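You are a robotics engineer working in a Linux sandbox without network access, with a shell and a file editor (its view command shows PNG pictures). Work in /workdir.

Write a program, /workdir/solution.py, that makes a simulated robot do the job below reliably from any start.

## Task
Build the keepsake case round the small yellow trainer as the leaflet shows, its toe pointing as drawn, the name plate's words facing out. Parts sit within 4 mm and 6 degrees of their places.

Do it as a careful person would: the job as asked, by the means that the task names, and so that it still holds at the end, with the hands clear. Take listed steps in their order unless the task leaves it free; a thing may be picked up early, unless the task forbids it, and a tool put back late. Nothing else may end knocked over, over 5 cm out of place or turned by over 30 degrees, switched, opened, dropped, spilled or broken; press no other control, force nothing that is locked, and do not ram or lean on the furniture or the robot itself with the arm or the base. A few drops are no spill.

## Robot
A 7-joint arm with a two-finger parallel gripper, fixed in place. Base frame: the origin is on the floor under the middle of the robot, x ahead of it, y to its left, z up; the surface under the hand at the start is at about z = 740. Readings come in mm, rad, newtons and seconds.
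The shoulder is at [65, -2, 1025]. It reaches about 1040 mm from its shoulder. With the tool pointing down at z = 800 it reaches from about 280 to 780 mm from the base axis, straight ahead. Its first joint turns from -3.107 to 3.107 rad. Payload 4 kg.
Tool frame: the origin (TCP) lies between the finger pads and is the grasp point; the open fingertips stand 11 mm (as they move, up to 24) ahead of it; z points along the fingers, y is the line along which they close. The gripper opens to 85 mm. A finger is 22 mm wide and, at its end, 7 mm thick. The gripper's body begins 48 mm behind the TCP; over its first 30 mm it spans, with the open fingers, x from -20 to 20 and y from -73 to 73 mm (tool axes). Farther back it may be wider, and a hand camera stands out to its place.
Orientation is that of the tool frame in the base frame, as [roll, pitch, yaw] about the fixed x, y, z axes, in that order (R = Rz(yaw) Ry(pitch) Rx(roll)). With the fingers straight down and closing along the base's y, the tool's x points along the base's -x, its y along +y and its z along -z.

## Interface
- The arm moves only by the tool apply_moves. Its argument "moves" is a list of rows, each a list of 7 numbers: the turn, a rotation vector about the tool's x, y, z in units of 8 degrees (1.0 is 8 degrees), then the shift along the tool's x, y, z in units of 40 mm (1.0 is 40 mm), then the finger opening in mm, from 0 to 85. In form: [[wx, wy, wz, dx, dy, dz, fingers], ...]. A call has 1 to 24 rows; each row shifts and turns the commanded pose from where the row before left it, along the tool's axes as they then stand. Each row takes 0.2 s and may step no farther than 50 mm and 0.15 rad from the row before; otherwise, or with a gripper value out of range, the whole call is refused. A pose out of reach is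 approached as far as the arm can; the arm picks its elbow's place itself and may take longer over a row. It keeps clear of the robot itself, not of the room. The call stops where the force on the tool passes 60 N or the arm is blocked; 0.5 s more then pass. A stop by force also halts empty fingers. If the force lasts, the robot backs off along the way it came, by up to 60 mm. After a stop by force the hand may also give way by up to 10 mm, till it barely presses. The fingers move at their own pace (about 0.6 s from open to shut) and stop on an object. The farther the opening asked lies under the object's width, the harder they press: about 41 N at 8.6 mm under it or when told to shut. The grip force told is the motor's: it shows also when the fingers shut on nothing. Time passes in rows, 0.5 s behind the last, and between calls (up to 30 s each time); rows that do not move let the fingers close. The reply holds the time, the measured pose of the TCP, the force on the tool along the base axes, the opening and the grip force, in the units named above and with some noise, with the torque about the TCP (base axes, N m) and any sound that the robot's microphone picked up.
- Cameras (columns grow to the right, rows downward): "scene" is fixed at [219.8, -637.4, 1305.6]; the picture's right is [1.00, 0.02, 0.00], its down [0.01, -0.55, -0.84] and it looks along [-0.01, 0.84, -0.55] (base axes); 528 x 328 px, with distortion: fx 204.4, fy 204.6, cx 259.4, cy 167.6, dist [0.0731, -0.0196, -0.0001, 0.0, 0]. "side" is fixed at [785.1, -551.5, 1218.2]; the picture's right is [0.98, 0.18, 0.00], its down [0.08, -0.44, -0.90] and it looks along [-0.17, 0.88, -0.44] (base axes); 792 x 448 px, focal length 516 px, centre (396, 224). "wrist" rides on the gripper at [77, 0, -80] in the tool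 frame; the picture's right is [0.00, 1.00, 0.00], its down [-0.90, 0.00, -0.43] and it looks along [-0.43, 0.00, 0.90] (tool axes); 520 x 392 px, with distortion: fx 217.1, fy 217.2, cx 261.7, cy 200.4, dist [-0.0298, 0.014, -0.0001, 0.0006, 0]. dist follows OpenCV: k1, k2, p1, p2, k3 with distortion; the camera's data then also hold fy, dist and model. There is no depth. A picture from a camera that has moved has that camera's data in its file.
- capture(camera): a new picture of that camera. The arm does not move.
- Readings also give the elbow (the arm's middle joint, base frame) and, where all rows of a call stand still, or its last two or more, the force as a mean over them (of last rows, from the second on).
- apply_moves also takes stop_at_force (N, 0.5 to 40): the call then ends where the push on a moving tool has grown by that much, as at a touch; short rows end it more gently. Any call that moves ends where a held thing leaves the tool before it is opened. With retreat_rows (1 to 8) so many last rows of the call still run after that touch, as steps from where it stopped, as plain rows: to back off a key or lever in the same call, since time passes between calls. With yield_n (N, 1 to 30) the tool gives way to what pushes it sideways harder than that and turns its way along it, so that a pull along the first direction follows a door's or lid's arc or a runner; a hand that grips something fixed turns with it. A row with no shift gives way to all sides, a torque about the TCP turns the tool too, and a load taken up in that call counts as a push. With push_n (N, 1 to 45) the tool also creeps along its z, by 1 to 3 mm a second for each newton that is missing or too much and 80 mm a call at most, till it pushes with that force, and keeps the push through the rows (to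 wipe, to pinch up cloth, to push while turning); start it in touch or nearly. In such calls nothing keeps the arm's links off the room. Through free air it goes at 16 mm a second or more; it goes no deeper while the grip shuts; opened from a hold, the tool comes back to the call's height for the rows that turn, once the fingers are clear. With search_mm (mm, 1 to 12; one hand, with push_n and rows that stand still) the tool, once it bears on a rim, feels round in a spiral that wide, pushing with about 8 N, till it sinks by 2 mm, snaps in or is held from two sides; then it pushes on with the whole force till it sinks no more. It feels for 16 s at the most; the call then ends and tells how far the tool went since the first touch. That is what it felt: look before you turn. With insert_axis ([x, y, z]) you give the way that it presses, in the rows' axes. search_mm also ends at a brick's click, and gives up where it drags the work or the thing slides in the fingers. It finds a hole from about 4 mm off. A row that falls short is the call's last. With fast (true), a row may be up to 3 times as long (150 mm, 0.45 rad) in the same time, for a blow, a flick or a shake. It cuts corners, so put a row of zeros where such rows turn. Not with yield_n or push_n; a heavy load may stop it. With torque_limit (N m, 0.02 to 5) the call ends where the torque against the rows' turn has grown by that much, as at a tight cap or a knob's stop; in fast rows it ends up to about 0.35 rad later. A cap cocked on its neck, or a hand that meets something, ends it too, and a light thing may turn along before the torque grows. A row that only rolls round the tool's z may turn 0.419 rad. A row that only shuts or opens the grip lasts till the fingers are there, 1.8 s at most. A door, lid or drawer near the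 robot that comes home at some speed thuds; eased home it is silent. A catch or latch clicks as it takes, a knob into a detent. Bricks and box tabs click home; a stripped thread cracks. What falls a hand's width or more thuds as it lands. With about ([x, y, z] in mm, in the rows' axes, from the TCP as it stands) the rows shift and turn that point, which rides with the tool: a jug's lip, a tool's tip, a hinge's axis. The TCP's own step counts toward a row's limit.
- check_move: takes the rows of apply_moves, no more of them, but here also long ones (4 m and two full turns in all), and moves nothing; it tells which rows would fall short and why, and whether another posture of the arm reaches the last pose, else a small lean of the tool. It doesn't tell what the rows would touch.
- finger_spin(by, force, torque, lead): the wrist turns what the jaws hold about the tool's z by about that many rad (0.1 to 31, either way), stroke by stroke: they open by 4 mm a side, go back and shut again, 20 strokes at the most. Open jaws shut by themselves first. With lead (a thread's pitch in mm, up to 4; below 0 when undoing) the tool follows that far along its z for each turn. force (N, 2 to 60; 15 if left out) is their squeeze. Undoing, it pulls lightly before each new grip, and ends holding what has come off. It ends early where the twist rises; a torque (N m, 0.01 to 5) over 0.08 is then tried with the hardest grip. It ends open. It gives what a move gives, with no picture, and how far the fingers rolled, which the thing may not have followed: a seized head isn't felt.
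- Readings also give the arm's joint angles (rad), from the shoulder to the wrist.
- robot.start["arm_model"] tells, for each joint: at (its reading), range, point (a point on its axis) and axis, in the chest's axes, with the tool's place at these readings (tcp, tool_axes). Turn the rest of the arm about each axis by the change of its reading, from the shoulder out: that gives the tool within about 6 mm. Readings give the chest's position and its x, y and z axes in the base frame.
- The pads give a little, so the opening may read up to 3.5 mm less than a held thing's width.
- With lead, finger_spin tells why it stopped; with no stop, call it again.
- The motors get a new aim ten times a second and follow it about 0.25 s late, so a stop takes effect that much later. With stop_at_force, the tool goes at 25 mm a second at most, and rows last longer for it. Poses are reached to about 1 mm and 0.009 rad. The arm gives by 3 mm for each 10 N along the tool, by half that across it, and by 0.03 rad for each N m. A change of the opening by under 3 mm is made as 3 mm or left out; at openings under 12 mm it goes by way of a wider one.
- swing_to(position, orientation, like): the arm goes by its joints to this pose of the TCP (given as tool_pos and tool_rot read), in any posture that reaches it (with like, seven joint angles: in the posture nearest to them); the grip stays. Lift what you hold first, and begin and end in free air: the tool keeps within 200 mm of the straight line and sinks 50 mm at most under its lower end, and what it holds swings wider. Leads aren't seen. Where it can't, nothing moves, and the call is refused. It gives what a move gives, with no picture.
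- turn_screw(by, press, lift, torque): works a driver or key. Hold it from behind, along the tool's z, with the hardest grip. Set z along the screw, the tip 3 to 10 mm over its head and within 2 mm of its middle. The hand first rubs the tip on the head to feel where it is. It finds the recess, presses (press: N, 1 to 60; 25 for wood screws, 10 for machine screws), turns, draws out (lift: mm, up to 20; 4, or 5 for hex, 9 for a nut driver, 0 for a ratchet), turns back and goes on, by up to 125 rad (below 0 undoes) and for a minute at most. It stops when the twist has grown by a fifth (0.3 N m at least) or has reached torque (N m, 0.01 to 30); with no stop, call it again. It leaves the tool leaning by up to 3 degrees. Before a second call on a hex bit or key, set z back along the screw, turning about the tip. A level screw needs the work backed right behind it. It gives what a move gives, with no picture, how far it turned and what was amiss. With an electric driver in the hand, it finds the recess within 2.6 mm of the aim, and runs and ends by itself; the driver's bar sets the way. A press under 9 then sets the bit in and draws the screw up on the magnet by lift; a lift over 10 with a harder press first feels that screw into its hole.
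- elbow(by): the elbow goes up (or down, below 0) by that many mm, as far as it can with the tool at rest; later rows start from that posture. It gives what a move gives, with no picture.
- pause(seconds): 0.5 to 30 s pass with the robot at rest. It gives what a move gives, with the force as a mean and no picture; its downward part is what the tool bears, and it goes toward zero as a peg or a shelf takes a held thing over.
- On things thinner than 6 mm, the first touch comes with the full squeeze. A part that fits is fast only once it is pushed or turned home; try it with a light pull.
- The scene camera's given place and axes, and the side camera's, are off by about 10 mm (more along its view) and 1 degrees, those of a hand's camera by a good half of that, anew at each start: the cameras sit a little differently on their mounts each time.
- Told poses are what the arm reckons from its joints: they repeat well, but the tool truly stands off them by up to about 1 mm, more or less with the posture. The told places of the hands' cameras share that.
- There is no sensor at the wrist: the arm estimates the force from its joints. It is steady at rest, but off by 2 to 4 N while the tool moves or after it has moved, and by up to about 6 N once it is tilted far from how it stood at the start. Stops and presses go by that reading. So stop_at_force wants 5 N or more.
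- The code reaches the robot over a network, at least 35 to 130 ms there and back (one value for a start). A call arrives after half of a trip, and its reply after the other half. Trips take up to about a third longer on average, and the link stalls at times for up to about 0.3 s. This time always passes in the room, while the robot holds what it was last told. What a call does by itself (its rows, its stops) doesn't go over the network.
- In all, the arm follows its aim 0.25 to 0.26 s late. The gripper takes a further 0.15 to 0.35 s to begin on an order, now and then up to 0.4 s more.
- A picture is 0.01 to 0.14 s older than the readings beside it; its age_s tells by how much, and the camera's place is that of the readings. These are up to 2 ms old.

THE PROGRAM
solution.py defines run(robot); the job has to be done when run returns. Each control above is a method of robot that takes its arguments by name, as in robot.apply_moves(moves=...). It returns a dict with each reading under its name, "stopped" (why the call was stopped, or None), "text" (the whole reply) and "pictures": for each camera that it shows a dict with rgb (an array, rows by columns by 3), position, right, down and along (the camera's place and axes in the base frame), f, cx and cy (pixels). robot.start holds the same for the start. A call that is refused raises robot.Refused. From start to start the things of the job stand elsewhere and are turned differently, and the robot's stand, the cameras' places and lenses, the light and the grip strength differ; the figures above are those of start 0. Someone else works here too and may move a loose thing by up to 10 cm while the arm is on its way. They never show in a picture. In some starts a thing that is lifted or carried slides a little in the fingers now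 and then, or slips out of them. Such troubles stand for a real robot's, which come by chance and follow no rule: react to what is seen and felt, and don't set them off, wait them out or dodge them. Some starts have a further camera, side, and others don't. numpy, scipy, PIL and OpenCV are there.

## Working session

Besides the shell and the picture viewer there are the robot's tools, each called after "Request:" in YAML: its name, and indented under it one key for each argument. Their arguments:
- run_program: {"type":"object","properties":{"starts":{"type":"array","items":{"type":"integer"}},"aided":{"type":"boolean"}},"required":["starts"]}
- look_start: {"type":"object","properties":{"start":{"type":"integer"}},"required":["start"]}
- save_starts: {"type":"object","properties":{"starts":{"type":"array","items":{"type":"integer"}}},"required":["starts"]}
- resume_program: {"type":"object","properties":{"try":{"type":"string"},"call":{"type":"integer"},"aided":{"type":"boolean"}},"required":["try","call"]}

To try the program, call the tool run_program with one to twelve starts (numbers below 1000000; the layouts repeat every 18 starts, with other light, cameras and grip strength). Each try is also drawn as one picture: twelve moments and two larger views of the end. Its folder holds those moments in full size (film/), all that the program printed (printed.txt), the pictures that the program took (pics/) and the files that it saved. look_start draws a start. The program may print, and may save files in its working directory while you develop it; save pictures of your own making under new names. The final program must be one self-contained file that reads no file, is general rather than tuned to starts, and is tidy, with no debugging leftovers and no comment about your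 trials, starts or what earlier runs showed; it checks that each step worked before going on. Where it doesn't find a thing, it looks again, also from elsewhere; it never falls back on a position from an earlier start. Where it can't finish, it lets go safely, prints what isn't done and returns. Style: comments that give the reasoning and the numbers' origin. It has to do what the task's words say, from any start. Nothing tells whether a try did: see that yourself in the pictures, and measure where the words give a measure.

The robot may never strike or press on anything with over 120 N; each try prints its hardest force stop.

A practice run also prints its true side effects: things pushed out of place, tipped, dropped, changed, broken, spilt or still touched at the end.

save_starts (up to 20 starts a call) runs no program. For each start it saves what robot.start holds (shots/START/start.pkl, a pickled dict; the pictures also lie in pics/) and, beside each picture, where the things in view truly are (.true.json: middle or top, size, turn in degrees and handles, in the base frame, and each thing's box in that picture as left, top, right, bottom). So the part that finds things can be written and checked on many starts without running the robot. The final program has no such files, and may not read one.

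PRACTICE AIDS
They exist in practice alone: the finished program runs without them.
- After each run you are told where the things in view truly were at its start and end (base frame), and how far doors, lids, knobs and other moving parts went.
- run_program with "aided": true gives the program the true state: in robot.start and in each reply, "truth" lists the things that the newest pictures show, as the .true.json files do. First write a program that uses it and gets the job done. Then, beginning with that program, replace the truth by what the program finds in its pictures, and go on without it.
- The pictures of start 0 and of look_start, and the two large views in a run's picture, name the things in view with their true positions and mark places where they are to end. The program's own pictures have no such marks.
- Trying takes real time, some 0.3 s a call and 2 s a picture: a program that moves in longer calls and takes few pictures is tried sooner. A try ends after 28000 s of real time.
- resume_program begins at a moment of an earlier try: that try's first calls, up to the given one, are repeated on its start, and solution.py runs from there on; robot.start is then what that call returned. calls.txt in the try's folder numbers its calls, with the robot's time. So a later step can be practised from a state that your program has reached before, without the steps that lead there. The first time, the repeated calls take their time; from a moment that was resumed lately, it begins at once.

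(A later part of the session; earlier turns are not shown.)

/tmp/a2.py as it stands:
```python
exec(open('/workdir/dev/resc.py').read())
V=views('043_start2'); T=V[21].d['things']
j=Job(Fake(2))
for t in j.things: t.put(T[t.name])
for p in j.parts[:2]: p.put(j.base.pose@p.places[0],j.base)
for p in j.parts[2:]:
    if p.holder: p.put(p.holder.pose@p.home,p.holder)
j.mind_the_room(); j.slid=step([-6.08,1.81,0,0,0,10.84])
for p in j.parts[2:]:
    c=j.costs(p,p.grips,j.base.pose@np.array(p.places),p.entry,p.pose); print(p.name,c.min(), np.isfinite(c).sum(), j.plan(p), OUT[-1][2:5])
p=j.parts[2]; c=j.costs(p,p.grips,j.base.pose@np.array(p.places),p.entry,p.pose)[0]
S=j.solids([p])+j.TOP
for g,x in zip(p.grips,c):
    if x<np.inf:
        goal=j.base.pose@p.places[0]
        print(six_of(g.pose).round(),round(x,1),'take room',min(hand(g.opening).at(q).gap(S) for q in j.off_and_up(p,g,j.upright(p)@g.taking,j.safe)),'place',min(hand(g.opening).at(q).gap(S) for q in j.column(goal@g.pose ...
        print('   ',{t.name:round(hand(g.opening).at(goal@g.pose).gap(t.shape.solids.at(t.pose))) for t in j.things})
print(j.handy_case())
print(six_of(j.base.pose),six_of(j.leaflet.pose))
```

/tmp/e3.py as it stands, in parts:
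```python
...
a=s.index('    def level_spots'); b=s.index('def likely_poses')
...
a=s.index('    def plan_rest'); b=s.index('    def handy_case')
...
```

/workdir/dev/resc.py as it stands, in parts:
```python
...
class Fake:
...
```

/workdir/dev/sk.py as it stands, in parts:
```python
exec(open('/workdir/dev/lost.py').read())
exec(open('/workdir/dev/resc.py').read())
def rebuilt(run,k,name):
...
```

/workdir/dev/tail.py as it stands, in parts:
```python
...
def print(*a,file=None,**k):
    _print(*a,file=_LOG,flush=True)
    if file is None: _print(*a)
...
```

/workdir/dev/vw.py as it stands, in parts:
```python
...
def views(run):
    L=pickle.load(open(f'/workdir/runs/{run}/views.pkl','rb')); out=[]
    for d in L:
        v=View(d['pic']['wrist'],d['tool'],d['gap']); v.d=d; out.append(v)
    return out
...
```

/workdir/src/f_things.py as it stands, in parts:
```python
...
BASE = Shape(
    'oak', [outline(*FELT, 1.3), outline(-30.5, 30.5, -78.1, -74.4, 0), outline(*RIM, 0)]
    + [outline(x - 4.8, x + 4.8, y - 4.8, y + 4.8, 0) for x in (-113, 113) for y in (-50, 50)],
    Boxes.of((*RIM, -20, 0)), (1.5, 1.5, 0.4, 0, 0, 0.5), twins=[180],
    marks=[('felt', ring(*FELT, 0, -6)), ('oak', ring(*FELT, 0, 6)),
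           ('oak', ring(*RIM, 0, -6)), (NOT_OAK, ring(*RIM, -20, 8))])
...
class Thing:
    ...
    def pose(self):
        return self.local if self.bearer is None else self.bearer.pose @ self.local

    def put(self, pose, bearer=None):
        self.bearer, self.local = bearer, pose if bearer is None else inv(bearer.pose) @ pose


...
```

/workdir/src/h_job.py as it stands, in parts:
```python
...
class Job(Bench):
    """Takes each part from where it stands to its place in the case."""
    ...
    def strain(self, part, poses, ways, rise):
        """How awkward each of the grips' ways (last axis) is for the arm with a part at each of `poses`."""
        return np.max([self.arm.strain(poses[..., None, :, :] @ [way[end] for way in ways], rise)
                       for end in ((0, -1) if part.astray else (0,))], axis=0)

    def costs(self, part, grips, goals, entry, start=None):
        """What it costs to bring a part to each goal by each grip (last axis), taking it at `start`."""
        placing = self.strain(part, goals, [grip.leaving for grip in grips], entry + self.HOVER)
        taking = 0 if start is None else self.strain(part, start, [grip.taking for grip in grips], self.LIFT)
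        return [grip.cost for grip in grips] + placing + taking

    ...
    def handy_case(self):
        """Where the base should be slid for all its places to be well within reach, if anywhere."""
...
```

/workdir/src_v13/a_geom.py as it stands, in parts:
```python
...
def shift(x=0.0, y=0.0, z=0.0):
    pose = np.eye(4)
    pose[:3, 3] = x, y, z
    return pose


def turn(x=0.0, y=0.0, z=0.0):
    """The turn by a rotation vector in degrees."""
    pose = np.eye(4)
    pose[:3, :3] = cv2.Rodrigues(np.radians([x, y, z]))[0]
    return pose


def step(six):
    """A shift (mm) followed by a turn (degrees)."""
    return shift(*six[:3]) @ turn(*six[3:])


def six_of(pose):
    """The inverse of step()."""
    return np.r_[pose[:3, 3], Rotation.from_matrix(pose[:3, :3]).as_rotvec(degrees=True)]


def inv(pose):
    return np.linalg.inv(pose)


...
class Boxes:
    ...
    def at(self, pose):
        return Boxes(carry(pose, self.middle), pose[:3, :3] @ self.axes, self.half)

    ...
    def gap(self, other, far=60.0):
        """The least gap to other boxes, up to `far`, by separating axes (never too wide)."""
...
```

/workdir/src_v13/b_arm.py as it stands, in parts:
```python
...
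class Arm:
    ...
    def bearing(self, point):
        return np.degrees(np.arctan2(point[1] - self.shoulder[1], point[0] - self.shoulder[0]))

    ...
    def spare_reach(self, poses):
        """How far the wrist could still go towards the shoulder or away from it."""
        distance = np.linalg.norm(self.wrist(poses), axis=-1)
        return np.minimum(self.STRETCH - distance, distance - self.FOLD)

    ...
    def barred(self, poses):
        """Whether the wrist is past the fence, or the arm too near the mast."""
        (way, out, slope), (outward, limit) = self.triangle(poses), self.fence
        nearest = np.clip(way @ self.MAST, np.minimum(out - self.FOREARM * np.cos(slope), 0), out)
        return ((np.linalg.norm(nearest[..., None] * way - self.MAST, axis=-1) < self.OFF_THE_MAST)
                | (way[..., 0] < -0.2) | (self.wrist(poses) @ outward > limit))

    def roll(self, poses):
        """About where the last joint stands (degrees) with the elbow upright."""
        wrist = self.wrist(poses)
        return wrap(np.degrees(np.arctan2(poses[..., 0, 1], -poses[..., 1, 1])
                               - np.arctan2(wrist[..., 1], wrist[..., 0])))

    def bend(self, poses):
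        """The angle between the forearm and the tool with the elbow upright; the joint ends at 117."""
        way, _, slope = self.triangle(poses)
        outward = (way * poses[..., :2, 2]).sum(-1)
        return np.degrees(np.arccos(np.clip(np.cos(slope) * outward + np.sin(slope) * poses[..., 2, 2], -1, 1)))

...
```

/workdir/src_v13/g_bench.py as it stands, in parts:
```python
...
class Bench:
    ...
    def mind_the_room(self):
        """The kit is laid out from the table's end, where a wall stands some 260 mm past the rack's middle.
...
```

```bash
cd /workdir; cat src/f_zlost.py; cat src/e_fit.py; python3 /tmp/a2.py; bash dev/lg.sh 043_start2 'handy|slid|plan|Trouble' 30 200
```

```text
# --------------------------------------------------------------------------- finding what has fallen

def tinted(colour, panes):
    """A colour as it shows through a number of panes, each of which pulls it towards blue-green."""
    return (-0.14, 0.06) + 0.68 ** panes * (np.array(colour) - (-0.14, 0.06))


class Clues:
    """Where a view shows colours that the known things don't account for.

    `known` are (boxes, their materials). For each material that is `wanted`, `odds` tells pixel by
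    pixel how much better it fits there than what is known, as a logarithm.
    """

    def __init__(self, view, mount, cast, known, wanted):
        self.view, self.mount, self.eye = view, mount, view.eye(mount)
        rays, size = view.rays(mount)[::2, ::2], view.rgb.shape[1::-1]
        depths = {}
        for boxes, names in known + [(view.in_front, 'mixed')]:
            depth = boxes.depth(self.eye, rays.reshape(-1, 3), slack=-7 * (names == 'mixed'))
            depth = cv2.resize(depth.reshape(rays.shape[:2]), size, interpolation=cv2.INTER_NEAREST)
            depths[names] = np.minimum(depths.get(names, np.inf), depth)
        glass = depths.pop('glass', np.inf)
        self.depth = np.min(list(depths.values()), axis=0)
        seen = np.minimum(cv2.GaussianBlur(chroma(view), (0, 0), 0.8) - cast, (1.0, 0.75))

        def around(mask):
            return cv2.dilate(mask.astype(np.uint8), np.ones((5, 5))) > 0

        def like(one, two):
            """From 0 to 1, for a range of colours. Strong ones vary more, the second ratio twice as much."""
            spread = (0.012 + 0.06 * np.linalg.norm(two)) * np.array([1, 2])
            off, way = (seen - one) / spread, (two - one) / spread + 1e-6
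            return np.exp(-0.5 * ((off - np.clip(off @ way / (way @ way), 0, 1)[..., None] * way) ** 2).sum(2))

        glazed, bare = around(glass < self.depth), around(glass >= self.depth)

        def shows(name, panes=0):
            """Whether a material shows, through the known panes and `panes` more."""
            colour = np.array(MATERIALS[name])
            plain = like(tinted(colour, 0.6), tinted(colour, 1.6)) if panes else like(0.75 * colour, 1.2 * colour)
            through = like(tinted(colour, 1.5 * panes), tinted(colour, 1.4 + 1.5 * panes))
            return np.maximum(bare * plain, glazed * through)

        zones = {name: np.any([around(depth == self.depth) for names, depth in depths.items() if name in names], axis=0)
                 for name in MATERIALS if any(name in names for names in depths)}
        usual = np.max([zone * shows(name) for name, zone in zones.items()], axis=0).clip(0.15)
        odds = [np.max([zone * shows(name, 1) for name, zone in zones.items()], axis=0) if sought == 'glass'
                else shows(sought) for sought in wanted]
        # A pane may mirror anything, so any strange colour is as likely with it as without.
        least = 0.2 if wanted == ['glass'] else 0.05
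        self.odds = np.log((least + np.array(odds)) / (0.05 + usual)).astype(np.float32)
        # What the known panes mirror may hide a dark thing behind them.
        self.odds[:, glazed] = np.maximum(self.odds, 0.2 * self.odds)[:, glazed]
        # Nothing is gained on things of many colours. Glass isn't told from the blend along a rim.
        mixed = around(depths['mixed'] == self.depth)
        self.odds[:, mixed] = self.odds[:, mixed].clip(max=0)
        if wanted == ['glass']:
            self.odds[:, mixed | (sum(around(depth == self.depth) for depth in depths.values()) > 1)] = 0
        self.odds[:, view.image.mean(2) < 14] = 0

    def softened(self, width, strict):
        """A copy in which the odds are a mean over `width` mm at the table, those below 0 scaled by `strict`."""
        clues = copy.copy(self)
        pixels = 0.4 * width * self.view.focal[0] / (self.eye[2] - TABLE)
        clues.odds = np.array([cv2.GaussianBlur(np.maximum(odds, strict * odds), (0, 0), pixels) for odds in self.odds])
        return clues

    def score(self, points, normals, kinds):
        """The odds summed over the pixels that a skin covers; a normal is as long as its patch is large."""
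        sight = self.eye - points
        distance = np.linalg.norm(sight, axis=-1)
        area = np.maximum((normals * sight).sum(-1), 0) / distance ** 3
        pixels = np.round(self.view.pixels(points, self.mount)).astype(int)
        column, row = np.moveaxis(np.clip(pixels, 0, np.array(self.depth.shape[::-1]) - 1), -1, 0)
        shown = (pixels[..., 0] == column) & (pixels[..., 1] == row) & (distance < self.depth[row, column] + 2)
        return (area * shown * self.odds[kinds, row, column]).sum(-1) * self.view.focal.prod()


def skin(solids, pitch):
    """Points on the faces of boxes, about `pitch` apart, and normals as long as their share of the area."""
    points, normals = [], []
    for middle, axes, half in zip(solids.middle, solids.axes, solids.half):
        counts = np.ceil(2 * half / pitch).astype(int)
        for way, side in itertools.product(range(3), (-1, 1)):
            ticks = [[side] if k == way else (2 * np.arange(n) + 1) / n - 1 for k, n in enumerate(counts)]
            face = np.stack(np.meshgrid(*ticks), -1).reshape(-1, 3) * half @ axes.T + middle
            points.append(face)
            normals.append(np.tile(side * axes[:, way] * 4 * half.prod() / half[way] / len(face), (len(face), 1)))
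    return np.concatenate(points), np.concatenate(normals)


class Cover:
    """Rates poses of a shape by how well it covers the clues, and by whether it could lie so.

    The shape is taken as points, `fine` of them along its diagonal. While a pose is still far off,
    what speaks against it counts only by the share `strict`.
    """

    def __init__(self, shape, clues, ground, fine, strict=1.0):
        self.size = np.linalg.norm(np.ptp(shape.edges.reshape(-1, 3), axis=0))
        points, normals = skin(shape.solids, self.size / fine)
        outer = ~shape.solids.contain(points + 0.5 * normals / np.linalg.norm(normals, axis=1)[:, None])
        self.points, self.normals = points[outer], normals[outer]
        self.kinds = shape.paint(self.points, self.normals) if shape.paint else np.zeros(outer.sum(), int)
        self.normals[self.kinds < 0] = 0
        self.clues, self.ground = [clue.softened(self.size / fine, strict) for clue in clues], ground
        # What a perfect match would score, were the odds 1.
        self.worth = np.linalg.norm(self.normals, axis=1).sum() / 4 * sum(
            (clue.view.focal[0] / (clue.eye[2] - TABLE)) ** 2 for clue in clues)

    def spots(self, poses):
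        return spread_over(poses, self.points)

    def __call__(self, poses):
        spots, normals = self.spots(poses), self.normals @ poses[:, :3, :3].transpose(0, 2, 1)
        score = sum(clue.score(spots, normals, self.kinds) for clue in self.clues) / self.worth
        room = self.ground.room(spots)
        # It neither floats nor sinks in, and it rather lies low.
        return (score - 0.004 * np.maximum(room.min(1) - 2, 0) - 0.1 * np.clip(-room - 1, 0, 10).mean(1)
                - 0.001 * (spots[..., 2].mean(1) - TABLE))


class Ground:
    """The height of what is known, in cells of 2 mm round a point."""

    def __init__(self, solids, middle, radius=500):
        self.corner, self.heights = middle[:2] - radius, np.full((radius, radius), TABLE, np.float32)
        points = skin(solids, 1.5)[0]
        np.maximum.at(self.heights, self.cells(points), points[:, 2])

    def cells(self, points):
        cells = np.clip((points[..., :2] - self.corner) / 2, 0, len(self.heights) - 1).astype(int)
        return cells[..., 0], cells[..., 1]

    def room(self, points):
        return points[..., 2] - self.heights[self.cells(points)]

    def snapped(self, shape, pose):
        """What is nearly square on level ground is exactly so; the pictures tell that to only some 6 mm."""
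        flat, points = shape.squared(pose), skin(shape.solids, 8)[0]
        spots = carry(flat, points)
        room = self.room(spots[spots[:, 2] < spots[:, 2].min() + 0.3])
        flat = shift(z=-room.min()) @ flat
        return flat if np.ptp(room) < 0.5 and np.abs(carry(flat, points) - carry(pose, points)).max() < 7 else pose

    def level_spots(self, shape, way, frames, uneven):
        """Poses, turned by `way` and any yaw, in which a shape rests with room round it.

        The ground under it may be `uneven` by that much; it is then set down on the highest point.
        """
        # The table's edges aren't known, but between the things that stand on it there is table.
        firm = cv2.fillConvexPoly(np.zeros(self.heights.shape, np.uint8), cv2.convexHull(
            np.argwhere(self.heights.T > TABLE).astype(np.int32)), 1) > 0
        firm = minimum_filter(firm, 9) & (maximum_filter(self.heights, 9) - minimum_filter(self.heights, 9) < uneven)
        start = way @ inv(shape.middle)
        start = shift(z=-shape.solids.at(start).heights[0]) @ start
        points = carry(start, skin(shape.solids, 12)[0])
        grid = [shift(x, y) for x in range(-180, 181, 36) for y in range(-180, 181, 18)]
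        poses = (np.array(frames)[:, None, None] @ np.array(grid)[:, None]
                 @ [turn(z=yaw) for yaw in range(0, 360, 20)]).reshape(-1, 4, 4)
        feet = self.cells(spread_over(poses, points[points[:, 2] < 0.3]))
        poses[:, 2, 3] = self.heights[feet].max(1)
        level = np.ptp(self.heights[feet], axis=1) < uneven
        poses = poses[firm[feet].all(1) & level & (poses[:, 2, 3] < FLOOR + 2)]
        spots = spread_over(poses, points)
        beside = maximum_filter(self.heights, 21)[self.cells(spots)].max(1)
        return poses[(self.room(spots).min(1) > -0.5) & (beside < poses[:, 2, 3] + 25)] @ start


def likely_poses(shape, clues, ground, middle, radius, guesses=()):
    """The poses, lying any way, in which a shape best covers the clues; the best comes first.

    Thousands of random poses climb uphill in ever smaller steps, and the worse ones drop out.
    """
    random = np.random.default_rng(0)
    cover = Cover(shape, clues, ground, 7, 0.3)
    places = np.r_[middle[:2], TABLE] + random.uniform((-radius, -radius, 0), (radius, radius, 150), (200000, 3))
    promise = sum(np.max([clue.score(places[:, None], (clue.eye - places)[:, None], kind)
                          for kind in range(len(clue.odds))], axis=0) for clue in cover.clues)
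    poses = np.tile(np.eye(4), (4000, 1, 1))
    poses[:, :3, 3] = places[np.argsort(-promise)[:8000:2]]
    poses[:, :3, :3] = Rotation.random(len(poses), random).as_matrix()
    # Half of them start square to the table, as things mostly lie.
    poses[::2, :3, :3] = (Rotation.from_euler('z', random.uniform(0, 7, (2000, 1))).as_matrix()
                          @ SQUARE_TURNS[random.integers(24, size=2000), :3, :3])
    poses = poses @ inv(shape.middle)
    poses[:, 2, 3] -= ground.room(cover.spots(poses)).min(1).clip(0)
    for keep, rounds, fine, strict in ((800, 20, 7, 0.2), (200, 50, 10, 0.5), (40, 150, 20, 1.0)):
        cover = Cover(shape, clues, ground, fine, strict)
        scores = cover(poses)
        poses = np.array([*poses[np.argsort(-scores)[:keep]], *guesses])
        scores, count = cover(poses), len(poses)
        for _ in range(rounds):
            # A step moves some of the freedoms, by little or much; now and then it turns the shape over.
            steps = random.normal(size=(count, 6)) * (random.random((count, 6)) < 0.5)
            steps *= random.lognormal(size=(count, 1))
            moves = np.tile(np.eye(4), (count, 1, 1))
            moves[:, :3, 3] = steps[:, :3] * cover.size / fine / 5
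            moves[:, :3, :3] = Rotation.from_rotvec(steps[:, 3:] / fine).as_matrix()
            over = random.random(count) < 0.15
            moves[over] = SQUARE_TURNS[random.integers(24, size=over.sum())]
            moved = shape.turned(poses, moves)
            tried = cover(moved)
            poses[tried > scores], scores = moved[tried > scores], np.maximum(tried, scores)
    return poses[np.argsort(-scores)], cover


SQUARE_TURNS = np.array([turn(*vector) for vector in Rotation.create_group('O').as_rotvec(degrees=True)])


def best_fit(shape, poses, cover, views, mount, others):
    """Refine the best few of `poses` by their edges, each also in the ways round that look alike."""
    starts = []
    corners = shape.solids.half[0] * list(itertools.product((-1, 1), repeat=3))
    for pose in poses:
        spots = carry(pose @ shape.middle, corners)
        apart = [np.linalg.norm(spots[:, None] - other, axis=2).min(1).max() for _, other in starts]
        if len(starts) < 4 and min(apart, default=np.inf) > 5:
            starts.append((pose, spots))
    if shape.glass:
        views = [view.keen() for view in views]

    def refined(pose, spread=(4, 4, 4, 6, 6, 6), **options):
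        fit = Fit(shape.edges, shape.solids, pose, others, views, mount, pose @ shape.middle, spread, **options)
        fit.colours = cover(fit.pose[None])[0]
        return fit

    def merit(fit):
        return fit.support + 0.5 * fit.colours / max(cover(poses[:1])[0], 0.25)

    best = max((refined(pose, reaches=reaches) for pose, _ in starts
                for reaches in ((9, 6, 4, 3, 2, 1.5), (3, 3, 2, 1.5))), key=merit).pose
    twins = [way for way in SQUARE_TURNS if np.abs(np.abs(way[:3, :3]) @ corners[-1] - corners[-1]).max() < 6]
    if shape is LID:   # which looks much the same both ways up, but can't lie flat on its handle
        twins = [way for way in twins if tilt_of(best @ way) < 90]
    # Edges that run side by side may have caught it askew, so it is also tried square to the table.
    square = [refined(shape.turned(shape.squared(best), way), (4, 4, 4, 1, 1, 1), hunt=2.5).pose for way in twins]
    return max((refined(pose) for pose in square + [shape.turned(best, way) for way in twins]), key=merit)


def by_its_grooves(pose, views, mount, others):
    """A post's pose, turned so that the two faces with dark middle stripes are its +x and +y."""
    ways, stripes = [pose @ turn(z=90 * k) for k in range(4)], []
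    for way in ways:
        face, seen = carry(way, [[(9, y, z) for y in np.arange(-6.5, 7)] for z in range(-90, -14, 5)]), []
        for view in views:
            eye = carry(inv(way), view.eye(mount))
            shown = view.shows(face[:, 7], mount) & ~others.hide(view.eye(mount), face[:, 7])
            if eye[0] - 9 > max(0.6 * abs(eye[1]), 0.2 * abs(eye[2] + 50)) and shown.sum() > 4:
                light = np.log(np.median(sample(view.image, view.pixels(face[shown], mount)).sum(2), axis=0) + 20)
                seen.append(min(light[:4].max(), light[-4:].max()) - light[4:-4].min())
        stripes.append(max(seen, default=0.5))   # a groove makes about 1, a plain face 0
    note('grooves', np.array(stripes))
    return ways[np.argmax(stripes + np.roll(stripes, -1))]

# --------------------------------------------------------------------------- measuring by edges

class Trace:
    """A model's edges as points in one view, and how sharp the picture is across each."""

    PITCH = 0.25  # pixels between the samples across an edge

    def __init__(self, view, mount, edges, solids, reach):
        lengths = np.linalg.norm(edges[:, 1] - edges[:, 0], axis=1)
        counts = np.clip(lengths / 3, 2, 24).astype(int)
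        which = np.repeat(np.arange(len(edges)), counts)
        share = np.concatenate([(np.arange(count) + 1) / (count + 1) for count in counts])
        ways = (edges[:, 1] - edges[:, 0])[which]
        points = edges[which, 0] + share[:, None] * ways
        pixels = view.pixels(points, mount)
        along = view.pixels(points + ways / lengths[which, None], mount) - pixels
        scale = np.linalg.norm(along, axis=1)
        shown = view.shows(points, mount) & ~solids.hide(view.eye(mount), points) & (scale > 0.15)
        self.view, self.points, self.pixels = view, points[shown], pixels[shown]
        self.which = which[shown]
        along = along[shown] / scale[shown, None]
        self.across = np.column_stack([along[:, 1], -along[:, 0]])
        self.offsets = np.arange(-reach, reach + self.PITCH / 2, self.PITCH)
        self.strength = np.zeros((len(self.points), len(self.offsets)), np.float32)
        self.dark = np.zeros(len(self.points), bool)
        if shown.any():
            # The change of colour over 1.5 pixels, three lines side by side against the grain.
            spots = np.arange(-reach - 0.75, reach + 0.75 + self.PITCH / 2, self.PITCH)
            lines = self.pixels[:, None] + spots[:, None] * self.across[:, None]
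            colour = sum(sample(view.image, lines + side * along[:, None]) for side in (-1, 0, 1)) / 3
            self.strength = np.linalg.norm(colour[:, 6:] - colour[:, :-6], axis=2)
            self.dark = colour[..., :3].max((1, 2)) < 60

    def slopes(self, frame, mount):
        """Pixels across each edge for a unit of step() of the thing in `frame`, and of the mount."""
        moved = [self.view.pixels(carry(frame @ step(unit) @ inv(frame), self.points), mount)
                 for unit in 0.01 * np.eye(6)]
        moved += [self.view.pixels(self.points, mount @ step(unit)) for unit in 0.01 * np.eye(6)]
        return ((np.array(moved) - self.pixels) * self.across).sum(2).T / 0.01

    def nearest(self, least):
        """For each point, the offset of the best edge, nearer ones preferred, and if there is one."""
        g, rows = self.strength, np.arange(len(self.points))
        peak = (g[:, 1:-1] >= g[:, :-2]) & (g[:, 1:-1] > g[:, 2:]) & (g[:, 1:-1] > least)
        nearness = 1 / (1 + (2 * self.offsets[1:-1] / self.offsets[-1]) ** 2)
        k = (peak * np.sqrt(g[:, 1:-1]) * nearness).argmax(1) + 1
        a, b, c = g[rows, k - 1], g[rows, k], g[rows, k + 1]
        return self.offsets[k] + self.PITCH * (a - c) / np.minimum(2 * (a - 2 * b + c), -1e-6), peak.any(1)


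class Fit:
    """Moves a model until its edges lie on those in the views.

    It is free to move by step() in `frame`, about as far as the six `spread` values say (0: not
    at all). With `hunt`, every place within that many spreads is tried before it is refined.
    """

    LEAST = 9.0   # the weakest change of colour that counts as an edge; the grain makes about 4
    NOISE = 0.6   # pixels; more than an edge point's scatter, as neighbours share their errors
    CHANCE = 0.3  # the support that stray edges alone give a model

    def __init__(self, edges, solids, pose, others, views, mount, frame, spread,
                 hunt=0.0, reaches=(3, 2, 1.5, 1.5), mount_spread=(0,) * 6):
        self.model, self.others, self.views = (edges, solids), others, views
        self.start, self.start_mount, self.frame = pose, mount, frame
        self.spread = np.r_[spread, mount_spread].astype(float)
        self.change = np.zeros(12)
        if hunt:
            self.hunt(hunt)
        for reach in reaches:
            self.refine(reach)
        traces = self.traces(1.5)
        found = [trace.nearest(self.LEAST) for trace in traces]
        self.hits = np.concatenate([there & (np.abs(offset) < 0.8) for offset, there in found])
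        # An edge that isn't found in deep shadow says little against the fit.
        counts = np.where(np.concatenate([trace.dark for trace in traces]) & ~self.hits, 0.3, 1)
        self.support = self.hits.sum() / max(counts.sum(), 12)
        # A model that is off along its length still finds its long edges, so those along its x and
        # along its y are also counted apart. Edges under 8 mm are too short to be told apart.
        spans = np.abs(edges[:, 1] - edges[:, 0])[np.concatenate([trace.which for trace in traces])]
        groups = [(spans.argmax(1) == way) & (spans.max(1) > 8) for way in (0, 1)]
        self.weakest = min([self.support] + [self.hits[group].sum() / counts[group].sum()
                                             for group in groups if group.sum() >= 9])

    @property
    def pose(self):
        return self.frame @ step(self.change[:6]) @ inv(self.frame) @ self.start

    @property
    def mount(self):
        return self.start_mount @ step(self.change[6:])

    def traces(self, reach):
        edges, solids = self.model
        return [Trace(view, self.mount, carry(self.pose, edges), solids.at(self.pose) + self.others, reach)
                for view in self.views]

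    def slopes(self, traces):
        frame = self.frame @ step(self.change[:6])
        return np.concatenate([trace.slopes(frame, self.mount) for trace in traces])

    def hunt(self, spreads):
        """Try a grid, about a pixel fine, over the three freedoms that move the edges most."""
        slopes = self.slopes(self.traces(1))
        if len(slopes) < 6:
            return
        sweep = np.sqrt((slopes ** 2).mean(0)) * self.spread * spreads
        free = [k for k in np.argsort(-sweep)[:3] if sweep[k] > 0]
        grid = np.array(list(itertools.product(*[
            np.linspace(-1, 1, 2 * int(min(sweep[k], 15)) + 3) * self.spread[k] * spreads for k in free])))
        reach = int(min(np.abs(slopes[:, free]).dot(grid[-1]).max(), 60)) + 2
        strength = np.concatenate([trace.strength for trace in self.traces(reach)])
        strength = strength / (strength + 2 * self.LEAST)   # a faint edge counts nearly like a bold one
        score = -0.002 * len(slopes) * ((grid / self.spread[free]) ** 2).sum(1)
        for slope, profile in zip(slopes[:, free], strength):
            spots = np.round((grid @ slope + reach) / Trace.PITCH).astype(int)
            score += profile[np.clip(spots, 0, len(profile) - 1)]
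        self.change[free] = grid[score.argmax()]

    def refine(self, reach):
        """Least squares on the edges found within `reach` pixels, stray ones weighted down."""
        traces = self.traces(reach)
        offsets, there = map(np.concatenate, zip(*[trace.nearest(self.LEAST) for trace in traces]))
        free = self.spread > 0
        slopes, offsets = self.slopes(traces)[there][:, free], offsets[there]
        prior, change = self.spread[free] ** -2, np.zeros(free.sum())
        for _ in range(5):
            weight = self.NOISE ** -2 / (1 + ((offsets - slopes @ change) / (reach / 3)) ** 2)
            normal = slopes.T @ (slopes * weight[:, None]) + np.diag(prior)
            change = np.linalg.solve(normal, slopes.T @ (weight * offsets) - prior * self.change[free])
        self.change[free] += change
        self.doubt = np.zeros(12)
        self.doubt[free] = np.sqrt(np.diag(np.linalg.inv(normal)))

right post inf 0 False (inf, 16, 1)
trainer 2.0389529881802777 5 True (4.1, 5, 1)
left pane 0.1944908806526007 34 True (1.0, 21, 2)
right pane 3.276882440137893 9 True (4.7, 15, 2)
long pane 1.174573755706738 27 True (2.0, 29, 2)
name plate 0.8828300728125004 30 True (5.9, 22, 1)
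lid 3.648292125429093 3 True (4.4, 3, 2)
None
[575.77 337.51 760.     0.     0.    66.63] [693.96 466.28 740.     0.     0.   -45.  ]
 81.0 v8 plan: back wall 0.9 25 1 [0. 0. -12.03 180. 0. 0. ]
 100.5 v10 plan: back wall 0.9 1 1 [0. 0. -12.03 180. 0. 0. ]
 130.8 v12 handy: [-5.54 2.3 0. 0. 0. 12. ]
 134.5 v13 plan: back wall 1.0 29 1 [0. 0. -12.03 180. 0. 0. ]
 163.8 v15 slid: [-6.08 1.81 0. 0. 0. 10.84]
 171.7 v16 plan: left post 1.1 20 1 [0. 0. -9.58 180. 0. 0. ]
 189.2 v18 plan: left post 0.9 1 1 [0. 0. -9.58 180. 0. 0. ]
 230.2 v21 plan: right post inf 16 1 None
Trouble with the right post: no grip on the right post will do for its place.
 233.3 v22 plan: right post inf 16 1 None
Trouble with the right post: no grip on the right post will do for its place.
 236.6 v23 plan: right post inf 16 1 None
Trouble with the right post: no grip on the right post will do for its place.
 239.6 v24 plan: right post inf 16 1 None
Trouble with the right post: no grip on the right post will do for its place.
 242.8 v25 plan: right post inf 16 1 None
Trouble with the right post: no grip on the right post will do for its place.
 246.1 v26 plan: right post inf 16 1 None
Trouble with the right post: no grip on the right post will do for its place.
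 249.1 v27 plan: right post inf 16 1 None
Trouble with the right post: no grip on the right post will do for its place.
```

```bash
cd /workdir; cat > /tmp/a3.py <<'EOF'
exec(open('/workdir/dev/resc.py').read())
V=views('043_start2'); T=V[21].d['things']
j=Job(Fake(2))
for t in j.things: t.put(T[t.name])
for p in j.parts[:2]: p.put(j.base.pose@p.places[0],j.base)
for p in j.parts[2:]:
    if p.holder: p.put(p.holder.pose@p.home,p.holder)
j.mind_the_room(); j.slid=step([-6.08,1.81,0,0,0,10.84])
p=j.parts[2]; a=j.arm
goal=j.base.pose@p.places[0]
print('post',six_of(p.pose).round(), 'goal',six_of(goal).round())
for g in p.grips:
    t=p.pose@g.pose; q=goal@g.pose
    f=lambda x,r: 'sp %4.0f roll %4.0f bar %d bend %3.0f cost %5.1f'%(min(a.spare_reach(x),a.spare_reach(shift(z=r)@x)),a.roll(x),a.barred(x),a.bend(shift(z=r+100)@x),a.strain(x,r))
    print(six_of(g.pose).round()[3:], f(t,28),'|',f(q,31))
EOF
python3 /tmp/a3.py
```

```text
post [711.  78. 867.   0.   0. -47.] goal [666. 421. 862.   0.   0. 157.]
[169.   0.  62.] sp  163 roll  -71 bar 0 bend  60 cost   0.2 | sp -143 roll  134 bar 0 bend 127 cost   inf
[174.   0.  47.] sp  140 roll  -66 bar 0 bend  63 cost   0.2 | sp -116 roll  131 bar 0 bend 123 cost   inf
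[177.   0.  31.] sp  113 roll  -62 bar 0 bend  71 cost   0.2 | sp  -88 roll  129 bar 0 bend 119 cost   inf
[179.   0.  16.] sp   83 roll  -58 bar 0 bend  81 cost   0.2 | sp  -59 roll  125 bar 0 bend 114 cost   inf
[180.   0.   0.] sp   51 roll  -53 bar 0 bend  95 cost   0.2 | sp  -29 roll  122 bar 0 bend 110 cost   inf
[179.  -0. -16.] sp   19 roll  -50 bar 0 bend 117 cost   inf | sp   -1 roll  118 bar 0 bend 105 cost   inf
[177.  -0. -31.] sp  -14 roll  -46 bar 0 bend 122 cost   inf | sp   25 roll  114 bar 0 bend  94 cost   1.0
[-104. -104.  -38.] sp  215 roll   51 bar 0 bend  43 cost   0.2 | sp -197 roll -155 bar 0 bend 137 cost   inf
[-110. -110.  -30.] sp  178 roll   47 bar 0 bend  50 cost   0.2 | sp -160 roll -154 bar 0 bend 130 cost   inf
[-116. -116.  -21.] sp  138 roll   43 bar 0 bend  62 cost   0.1 | sp -119 roll -152 bar 0 bend 124 cost   inf
[-122. -122.  -11.] sp   95 roll   40 bar 0 bend  77 cost   0.1 | sp  -75 roll -150 bar 0 bend 117 cost   inf
[127. 127.   0.] sp   51 roll   37 bar 0 bend  95 cost   0.1 | sp  -29 roll -148 bar 0 bend 110 cost   inf
[122. 122. -11.] sp    8 roll   34 bar 0 bend 119 cost   inf | sp   17 roll -146 bar 0 bend 102 cost   3.8
[116. 116. -21.] sp  -34 roll   32 bar 0 bend 125 cost   inf | sp   64 roll -143 bar 0 bend  73 cost   2.0
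[  -0. -140.   -0.] sp  -74 roll  139 bar 0 bend 131 cost   inf | sp   68 roll  -74 bar 0 bend  73 cost   0.2
[  -0. -150.   -0.] sp  -45 roll  136 bar 0 bend 126 cost   inf | sp   49 roll  -70 bar 0 bend  80 cost   0.2
[  -0. -160.   -0.] sp  -14 roll  134 bar 0 bend 122 cost   inf | sp   25 roll  -66 bar 0 bend  94 cost   0.8
[  -0. -170.   -0.] sp   19 roll  130 bar 0 bend 117 cost   inf | sp   -1 roll  -62 bar 0 bend 105 cost   inf
[  0. 180.   0.] sp   51 roll  127 bar 0 bend  95 cost   0.6 | sp  -29 roll  -58 bar 0 bend 110 cost   inf
[  0. 170.   0.] sp   83 roll  122 bar 0 bend  81 cost   0.4 | sp  -59 roll  -55 bar 0 bend 114 cost   inf
[  0. 160.   0.] sp  113 roll  118 bar 0 bend  71 cost   0.4 | sp  -88 roll  -51 bar 0 bend 119 cost   inf
[ 104. -104.   38.] sp -108 roll -152 bar 0 bend 137 cost   inf | sp  147 roll   43 bar 0 bend  43 cost   0.1
[ 110. -110.   30.] sp  -72 roll -150 bar 0 bend 131 cost   inf | sp  108 roll   40 bar 0 bend  56 cost   0.1
[ 116. -116.   21.] sp  -34 roll -148 bar 0 bend 125 cost   inf | sp   64 roll   37 bar 0 bend  73 cost   0.1
[ 122. -122.   11.] sp    8 roll -146 bar 0 bend 119 cost   inf | sp   17 roll   34 bar 0 bend 102 cost   1.7
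[ 127. -127.   -0.] sp   51 roll -143 bar 0 bend  95 cost   2.0 | sp  -29 roll   32 bar 0 bend 110 cost   inf
[-122.  122.   11.] sp   95 roll -140 bar 0 bend  77 cost   1.7 | sp  -75 roll   30 bar 0 bend 117 cost   inf
[-116.  116.   21.] sp  138 roll -137 bar 0 bend  62 cost   1.4 | sp -119 roll   28 bar 0 bend 124 cost   inf
```

```bash
cd /workdir; cat > /tmp/a4.py <<'EOF'
exec(open('/workdir/dev/resc.py').read())
V=views('043_start2'); T=V[12].d['things']
j=Job(Fake(2))
for t in j.things: t.put(T[t.name])
for p in j.parts[:1]: p.put(j.base.pose@p.places[0],j.base)
for p in j.parts[1:]:
    if p.holder: p.put(p.holder.pose@p.home,p.holder)
j.mind_the_room()
self=j
case = self.base.pose
outward = turn(z=self.arm.bearing(case[:3, 3]))[:3, :3]
def moved(move):
    return shift(*outward @ (*move[:2], 0)) @ case @ turn(z=move[2])
solids = self.solids([self.base] + [part for part in self.parts if part.bearer is self.base])
for x in (0,-24,-30,-36,-42):
  for y in (-15,0,15):
    for yaw in (-24,-16,-8,0,8,16,24):
        c=moved((x,y,yaw))
        cs=[self.costs(part, part.grips, (c @ part.places), part.entry, part.pose).min() for part in self.parts[1:]]
        if cs[1]<np.inf: print(x,y,yaw,np.round(cs,1), round(BASE.solids.at(c).gap(solids),1))
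print(six_of(inv(case)@j.handy_case()))
EOF
python3 /tmp/a4.py; grep -l "start2\b" /dev/null; ls runs | grep -E 'start(2|20|38|56|74|110|128)$'
```

```text
-30 -15 -24 [0.2 4.2 2.2 0.3 inf 0.1 0.4 3.8] 53.5
-30 -15 24 [0.4 4.4 2.  0.1 1.2 0.2 2.1 3.6] 5.3
-30 0 -24 [0.2 4.  2.2 0.3 inf 0.1 0.4 3.8] 38.6
-30 15 -24 [0.2 3.9 2.2 0.3 inf 0.1 0.4 3.8] 23.7
-36 -15 -24 [0.2 3.4 2.2 0.3 inf 0.1 0.4 3.8] 52.7
-36 -15 -16 [0.2 4.1 2.1 0.3 inf 0.1 0.5 3.7] 60.0
-36 -15 16 [0.4 4.3 2.  0.2 2.2 0.2 1.4 3.6] 13.9
-36 -15 24 [0.4 3.6 2.  0.1 1.2 0.2 2.1 3.6] 4.5
-36 0 -24 [0.2 3.3 2.2 0.3 inf 0.1 0.4 3.8] 37.8
-36 0 -16 [0.2 3.9 2.1 0.3 inf 0.1 0.5 3.7] 55.1
-36 0 16 [0.4 4.3 2.  0.2 2.2 0.2 1.3 3.6] -1.0
-36 0 24 [0.4 3.8 2.  0.1 1.2 0.2 1.9 3.6] -9.0
-36 15 -24 [0.2 3.2 2.2 0.3 inf 0.1 0.4 3.8] 22.9
-36 15 -16 [0.2 3.9 2.1 0.3 inf 0.1 0.5 3.7] 40.2
-36 15 16 [0.4 4.3 2.  0.2 2.2 0.2 1.2 3.6] -9.0
-36 15 24 [0.4 3.9 2.  0.1 1.2 0.2 1.8 3.6] -9.0
-42 -15 -24 [0.2 2.7 2.2 0.3 inf 0.1 0.4 3.8] 51.9
-42 -15 -16 [0.2 3.3 2.1 0.3 inf 0.1 0.5 3.7] 60.0
-42 -15 -8 [0.3 3.7 2.1 0.3 4.  0.1 0.5 3.7] 54.9
-42 -15 0 [0.3 3.8 2.1 0.2 2.3 0.1 0.5 3.7] 39.0
-42 -15 8 [0.3 3.7 2.  0.2 2.3 0.2 0.8 3.7] 25.0
-42 -15 16 [0.4 3.5 2.  0.2 1.2 0.2 1.4 3.6] 13.2
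-42 -15 24 [0.4 2.9 2.  0.1 1.2 0.2 2.1 3.6] 3.7
-42 0 -24 [0.2 2.6 2.2 0.3 inf 0.1 0.4 3.8] 37.1
-42 0 -16 [0.2 3.2 2.1 0.3 inf 0.1 0.5 3.7] 54.3
-42 0 -8 [0.3 3.6 2.1 0.3 4.5 0.1 0.5 3.7] 40.1
-42 0 0 [0.3 3.8 2.1 0.2 2.4 0.1 0.5 3.7] 24.1
-42 0 8 [0.3 3.8 2.1 0.2 2.3 0.2 0.7 3.7] 10.1
-42 0 16 [0.4 3.5 2.  0.2 1.2 0.2 1.3 3.6] -1.7
-42 0 24 [0.4 3.  2.  0.1 1.2 0.2 2.  3.6] -9.0
-42 15 -24 [0.2 2.4 2.2 0.3 inf 0.1 0.4 3.8] 22.2
-42 15 -16 [0.2 3.1 2.1 0.3 inf 0.1 0.5 3.7] 39.4
-42 15 -8 [0.3 3.6 2.1 0.3 5.3 0.1 0.5 3.7] 25.2
-42 15 0 [0.3 3.8 2.1 0.2 3.3 0.1 0.5 3.7] 9.2
-42 15 8 [0.3 3.8 2.1 0.2 2.3 0.2 0.6 3.7] -4.8
-42 15 16 [0.4 3.6 2.  0.2 1.2 0.2 1.2 3.6] -9.0
-42 15 24 [0.4 3.2 2.  0.1 1.2 0.2 1.8 3.6] -9.0
[-5.54  2.3   0.    0.    0.   12.  ]
009_start2
013_start2
014_start20
015_start2
015_start20
016_start38
018_start20
020_start20
022_start56
024_start74
025_start20
034_start110
038_start128
043_start2
```

```bash
cd /workdir; cat dev/plan.py; cat dev/vw.py; cat dev/ed.py; ls shots
```

```text
exec(open('/workdir/dev/vw.py').read())
def note(*a): pass
class Fake:
    def __init__(s,k): s.start=pickle.load(open(f'/workdir/shots/{k}/start.pkl','rb'))
def setup(k):
    T=truth(k); j=Job(Fake(k)); j.base.put(T['base']); j.rack.put(T['rack']); j.board.put(T['board'])
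    if os.path.exists(f'/workdir/runs/013_start{k}'):
        run=f'013_start{k}'; j.leaflet.put(views(run)[find(run,'located','back wall')[0]].d['things']['leaflet'])
    elif 'leaflet' in T:
        L=T['leaflet']; L=L if abs(wrap(yaw_of(L)+45))<90 else L@turn(z=180); j.leaflet.put(L@shift(y=-96))
    for p in j.parts:
        if p.holder: p.put(p.holder.pose@p.home,p.holder)
    j.parts[3].put(T['shoe']); j.parts[8].put(T['lid']); return j
def state(run,k):
    """a Job as it was at view k"""
    n=int(run.split('start')[1]); V=views(run); v=V[k]; j=Job(Fake(n%18)); j.mount=v.d['mount']; a=j.arm
    a.reading=dict(a.reading,tool_pos=v.tool[:3,3],tool_rot=Rotation.from_matrix(v.tool[:3,:3]).as_euler('xyz'),finger_gap=v.d['gap']); a.reading['joint angles']=a.posture(v.tool); a.aim=v.tool
    T=v.d['things']
    for t in j.things:
        if t.name in T: t.put(T[t.name])
    for p in j.parts:
        if v.d['held'] and v.d['held'][0]==p.name:
            p.put(p.pose,a); p.grip=min(p.grips,key=lambda g:np.abs(g.pose@p.local-np.eye(4)).sum())
        elif any(np.linalg.norm((j.base.pose@q-p.pose)[:3,3])<5 for q in p.places): p.put(p.pose,j.base)
        elif p.holder: p.put(p.pose,p.holder)
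    j.cast=table_chroma(V[:4]); return j,V
exec(open('/workdir/dev/off.py').read())
import re
_t=open('/workdir/dev/tail.py').read()
exec(_t[_t.index('_NAMES'):_t.index('_LOG=')])
def views(run):
    L=pickle.load(open(f'/workdir/runs/{run}/views.pkl','rb')); out=[]
    for d in L:
        v=View(d['pic']['wrist'],d['tool'],d['gap']); v.d=d; out.append(v)
    return out
def lines(run):
    f=f'/workdir/runs/{run}/log.txt'
    if not os.path.exists(f): f=f'/workdir/runs/{run}/printed.txt'
    out=[]
    for l in open(f):
        m=re.match(r'\s*([\d.]+) v(\d+) ([^:]+): (.*)',l)
        if m: out.append((int(m[2]),m[3],m[4]))
    return out
def find(run,tag,name): return [k for k,t,r in lines(run) if t==tag and r.startswith(name)]
def terr(v,name,pose):
    L=[t for t in v.d['truth'] or [] if t['name']==_NAMES[name]]
    if not L: return np.full(5,np.nan)
    c=carry(pose,_CENTRE[name]); t=min(L,key=lambda t:np.linalg.norm(c-t['centre']))
    per=90 if 'post' in name or name in('rack','board') else 180
    return np.r_[(t['centre']-c)@pose[:3,:3],(t['yaw']-yaw_of(pose)+per/2)%per-per/2,t['tilt']]
SH={t.name:t.shape for g in kit() for t in g}
def others(v,name):
    h=v.d['held'] and v.d['held'][0]
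    return sum((SH[n].solids.at(p) for n,p in v.d['things'].items() if n not in(name,h) and not SH[n].glass),Boxes())
def sub(f,a,b):
    f='/workdir/src/'+f+'.py'*(not f.endswith('.py')) if not f.startswith('/') else f
    s=open(f).read(); assert s.count(a)==1,(f,a,s.count(a)); open(f,'w').write(s.replace(a,b))
0
1
10
11
12
129
13
14
15
16
17
2
3
4
5
6
7
8
9
```

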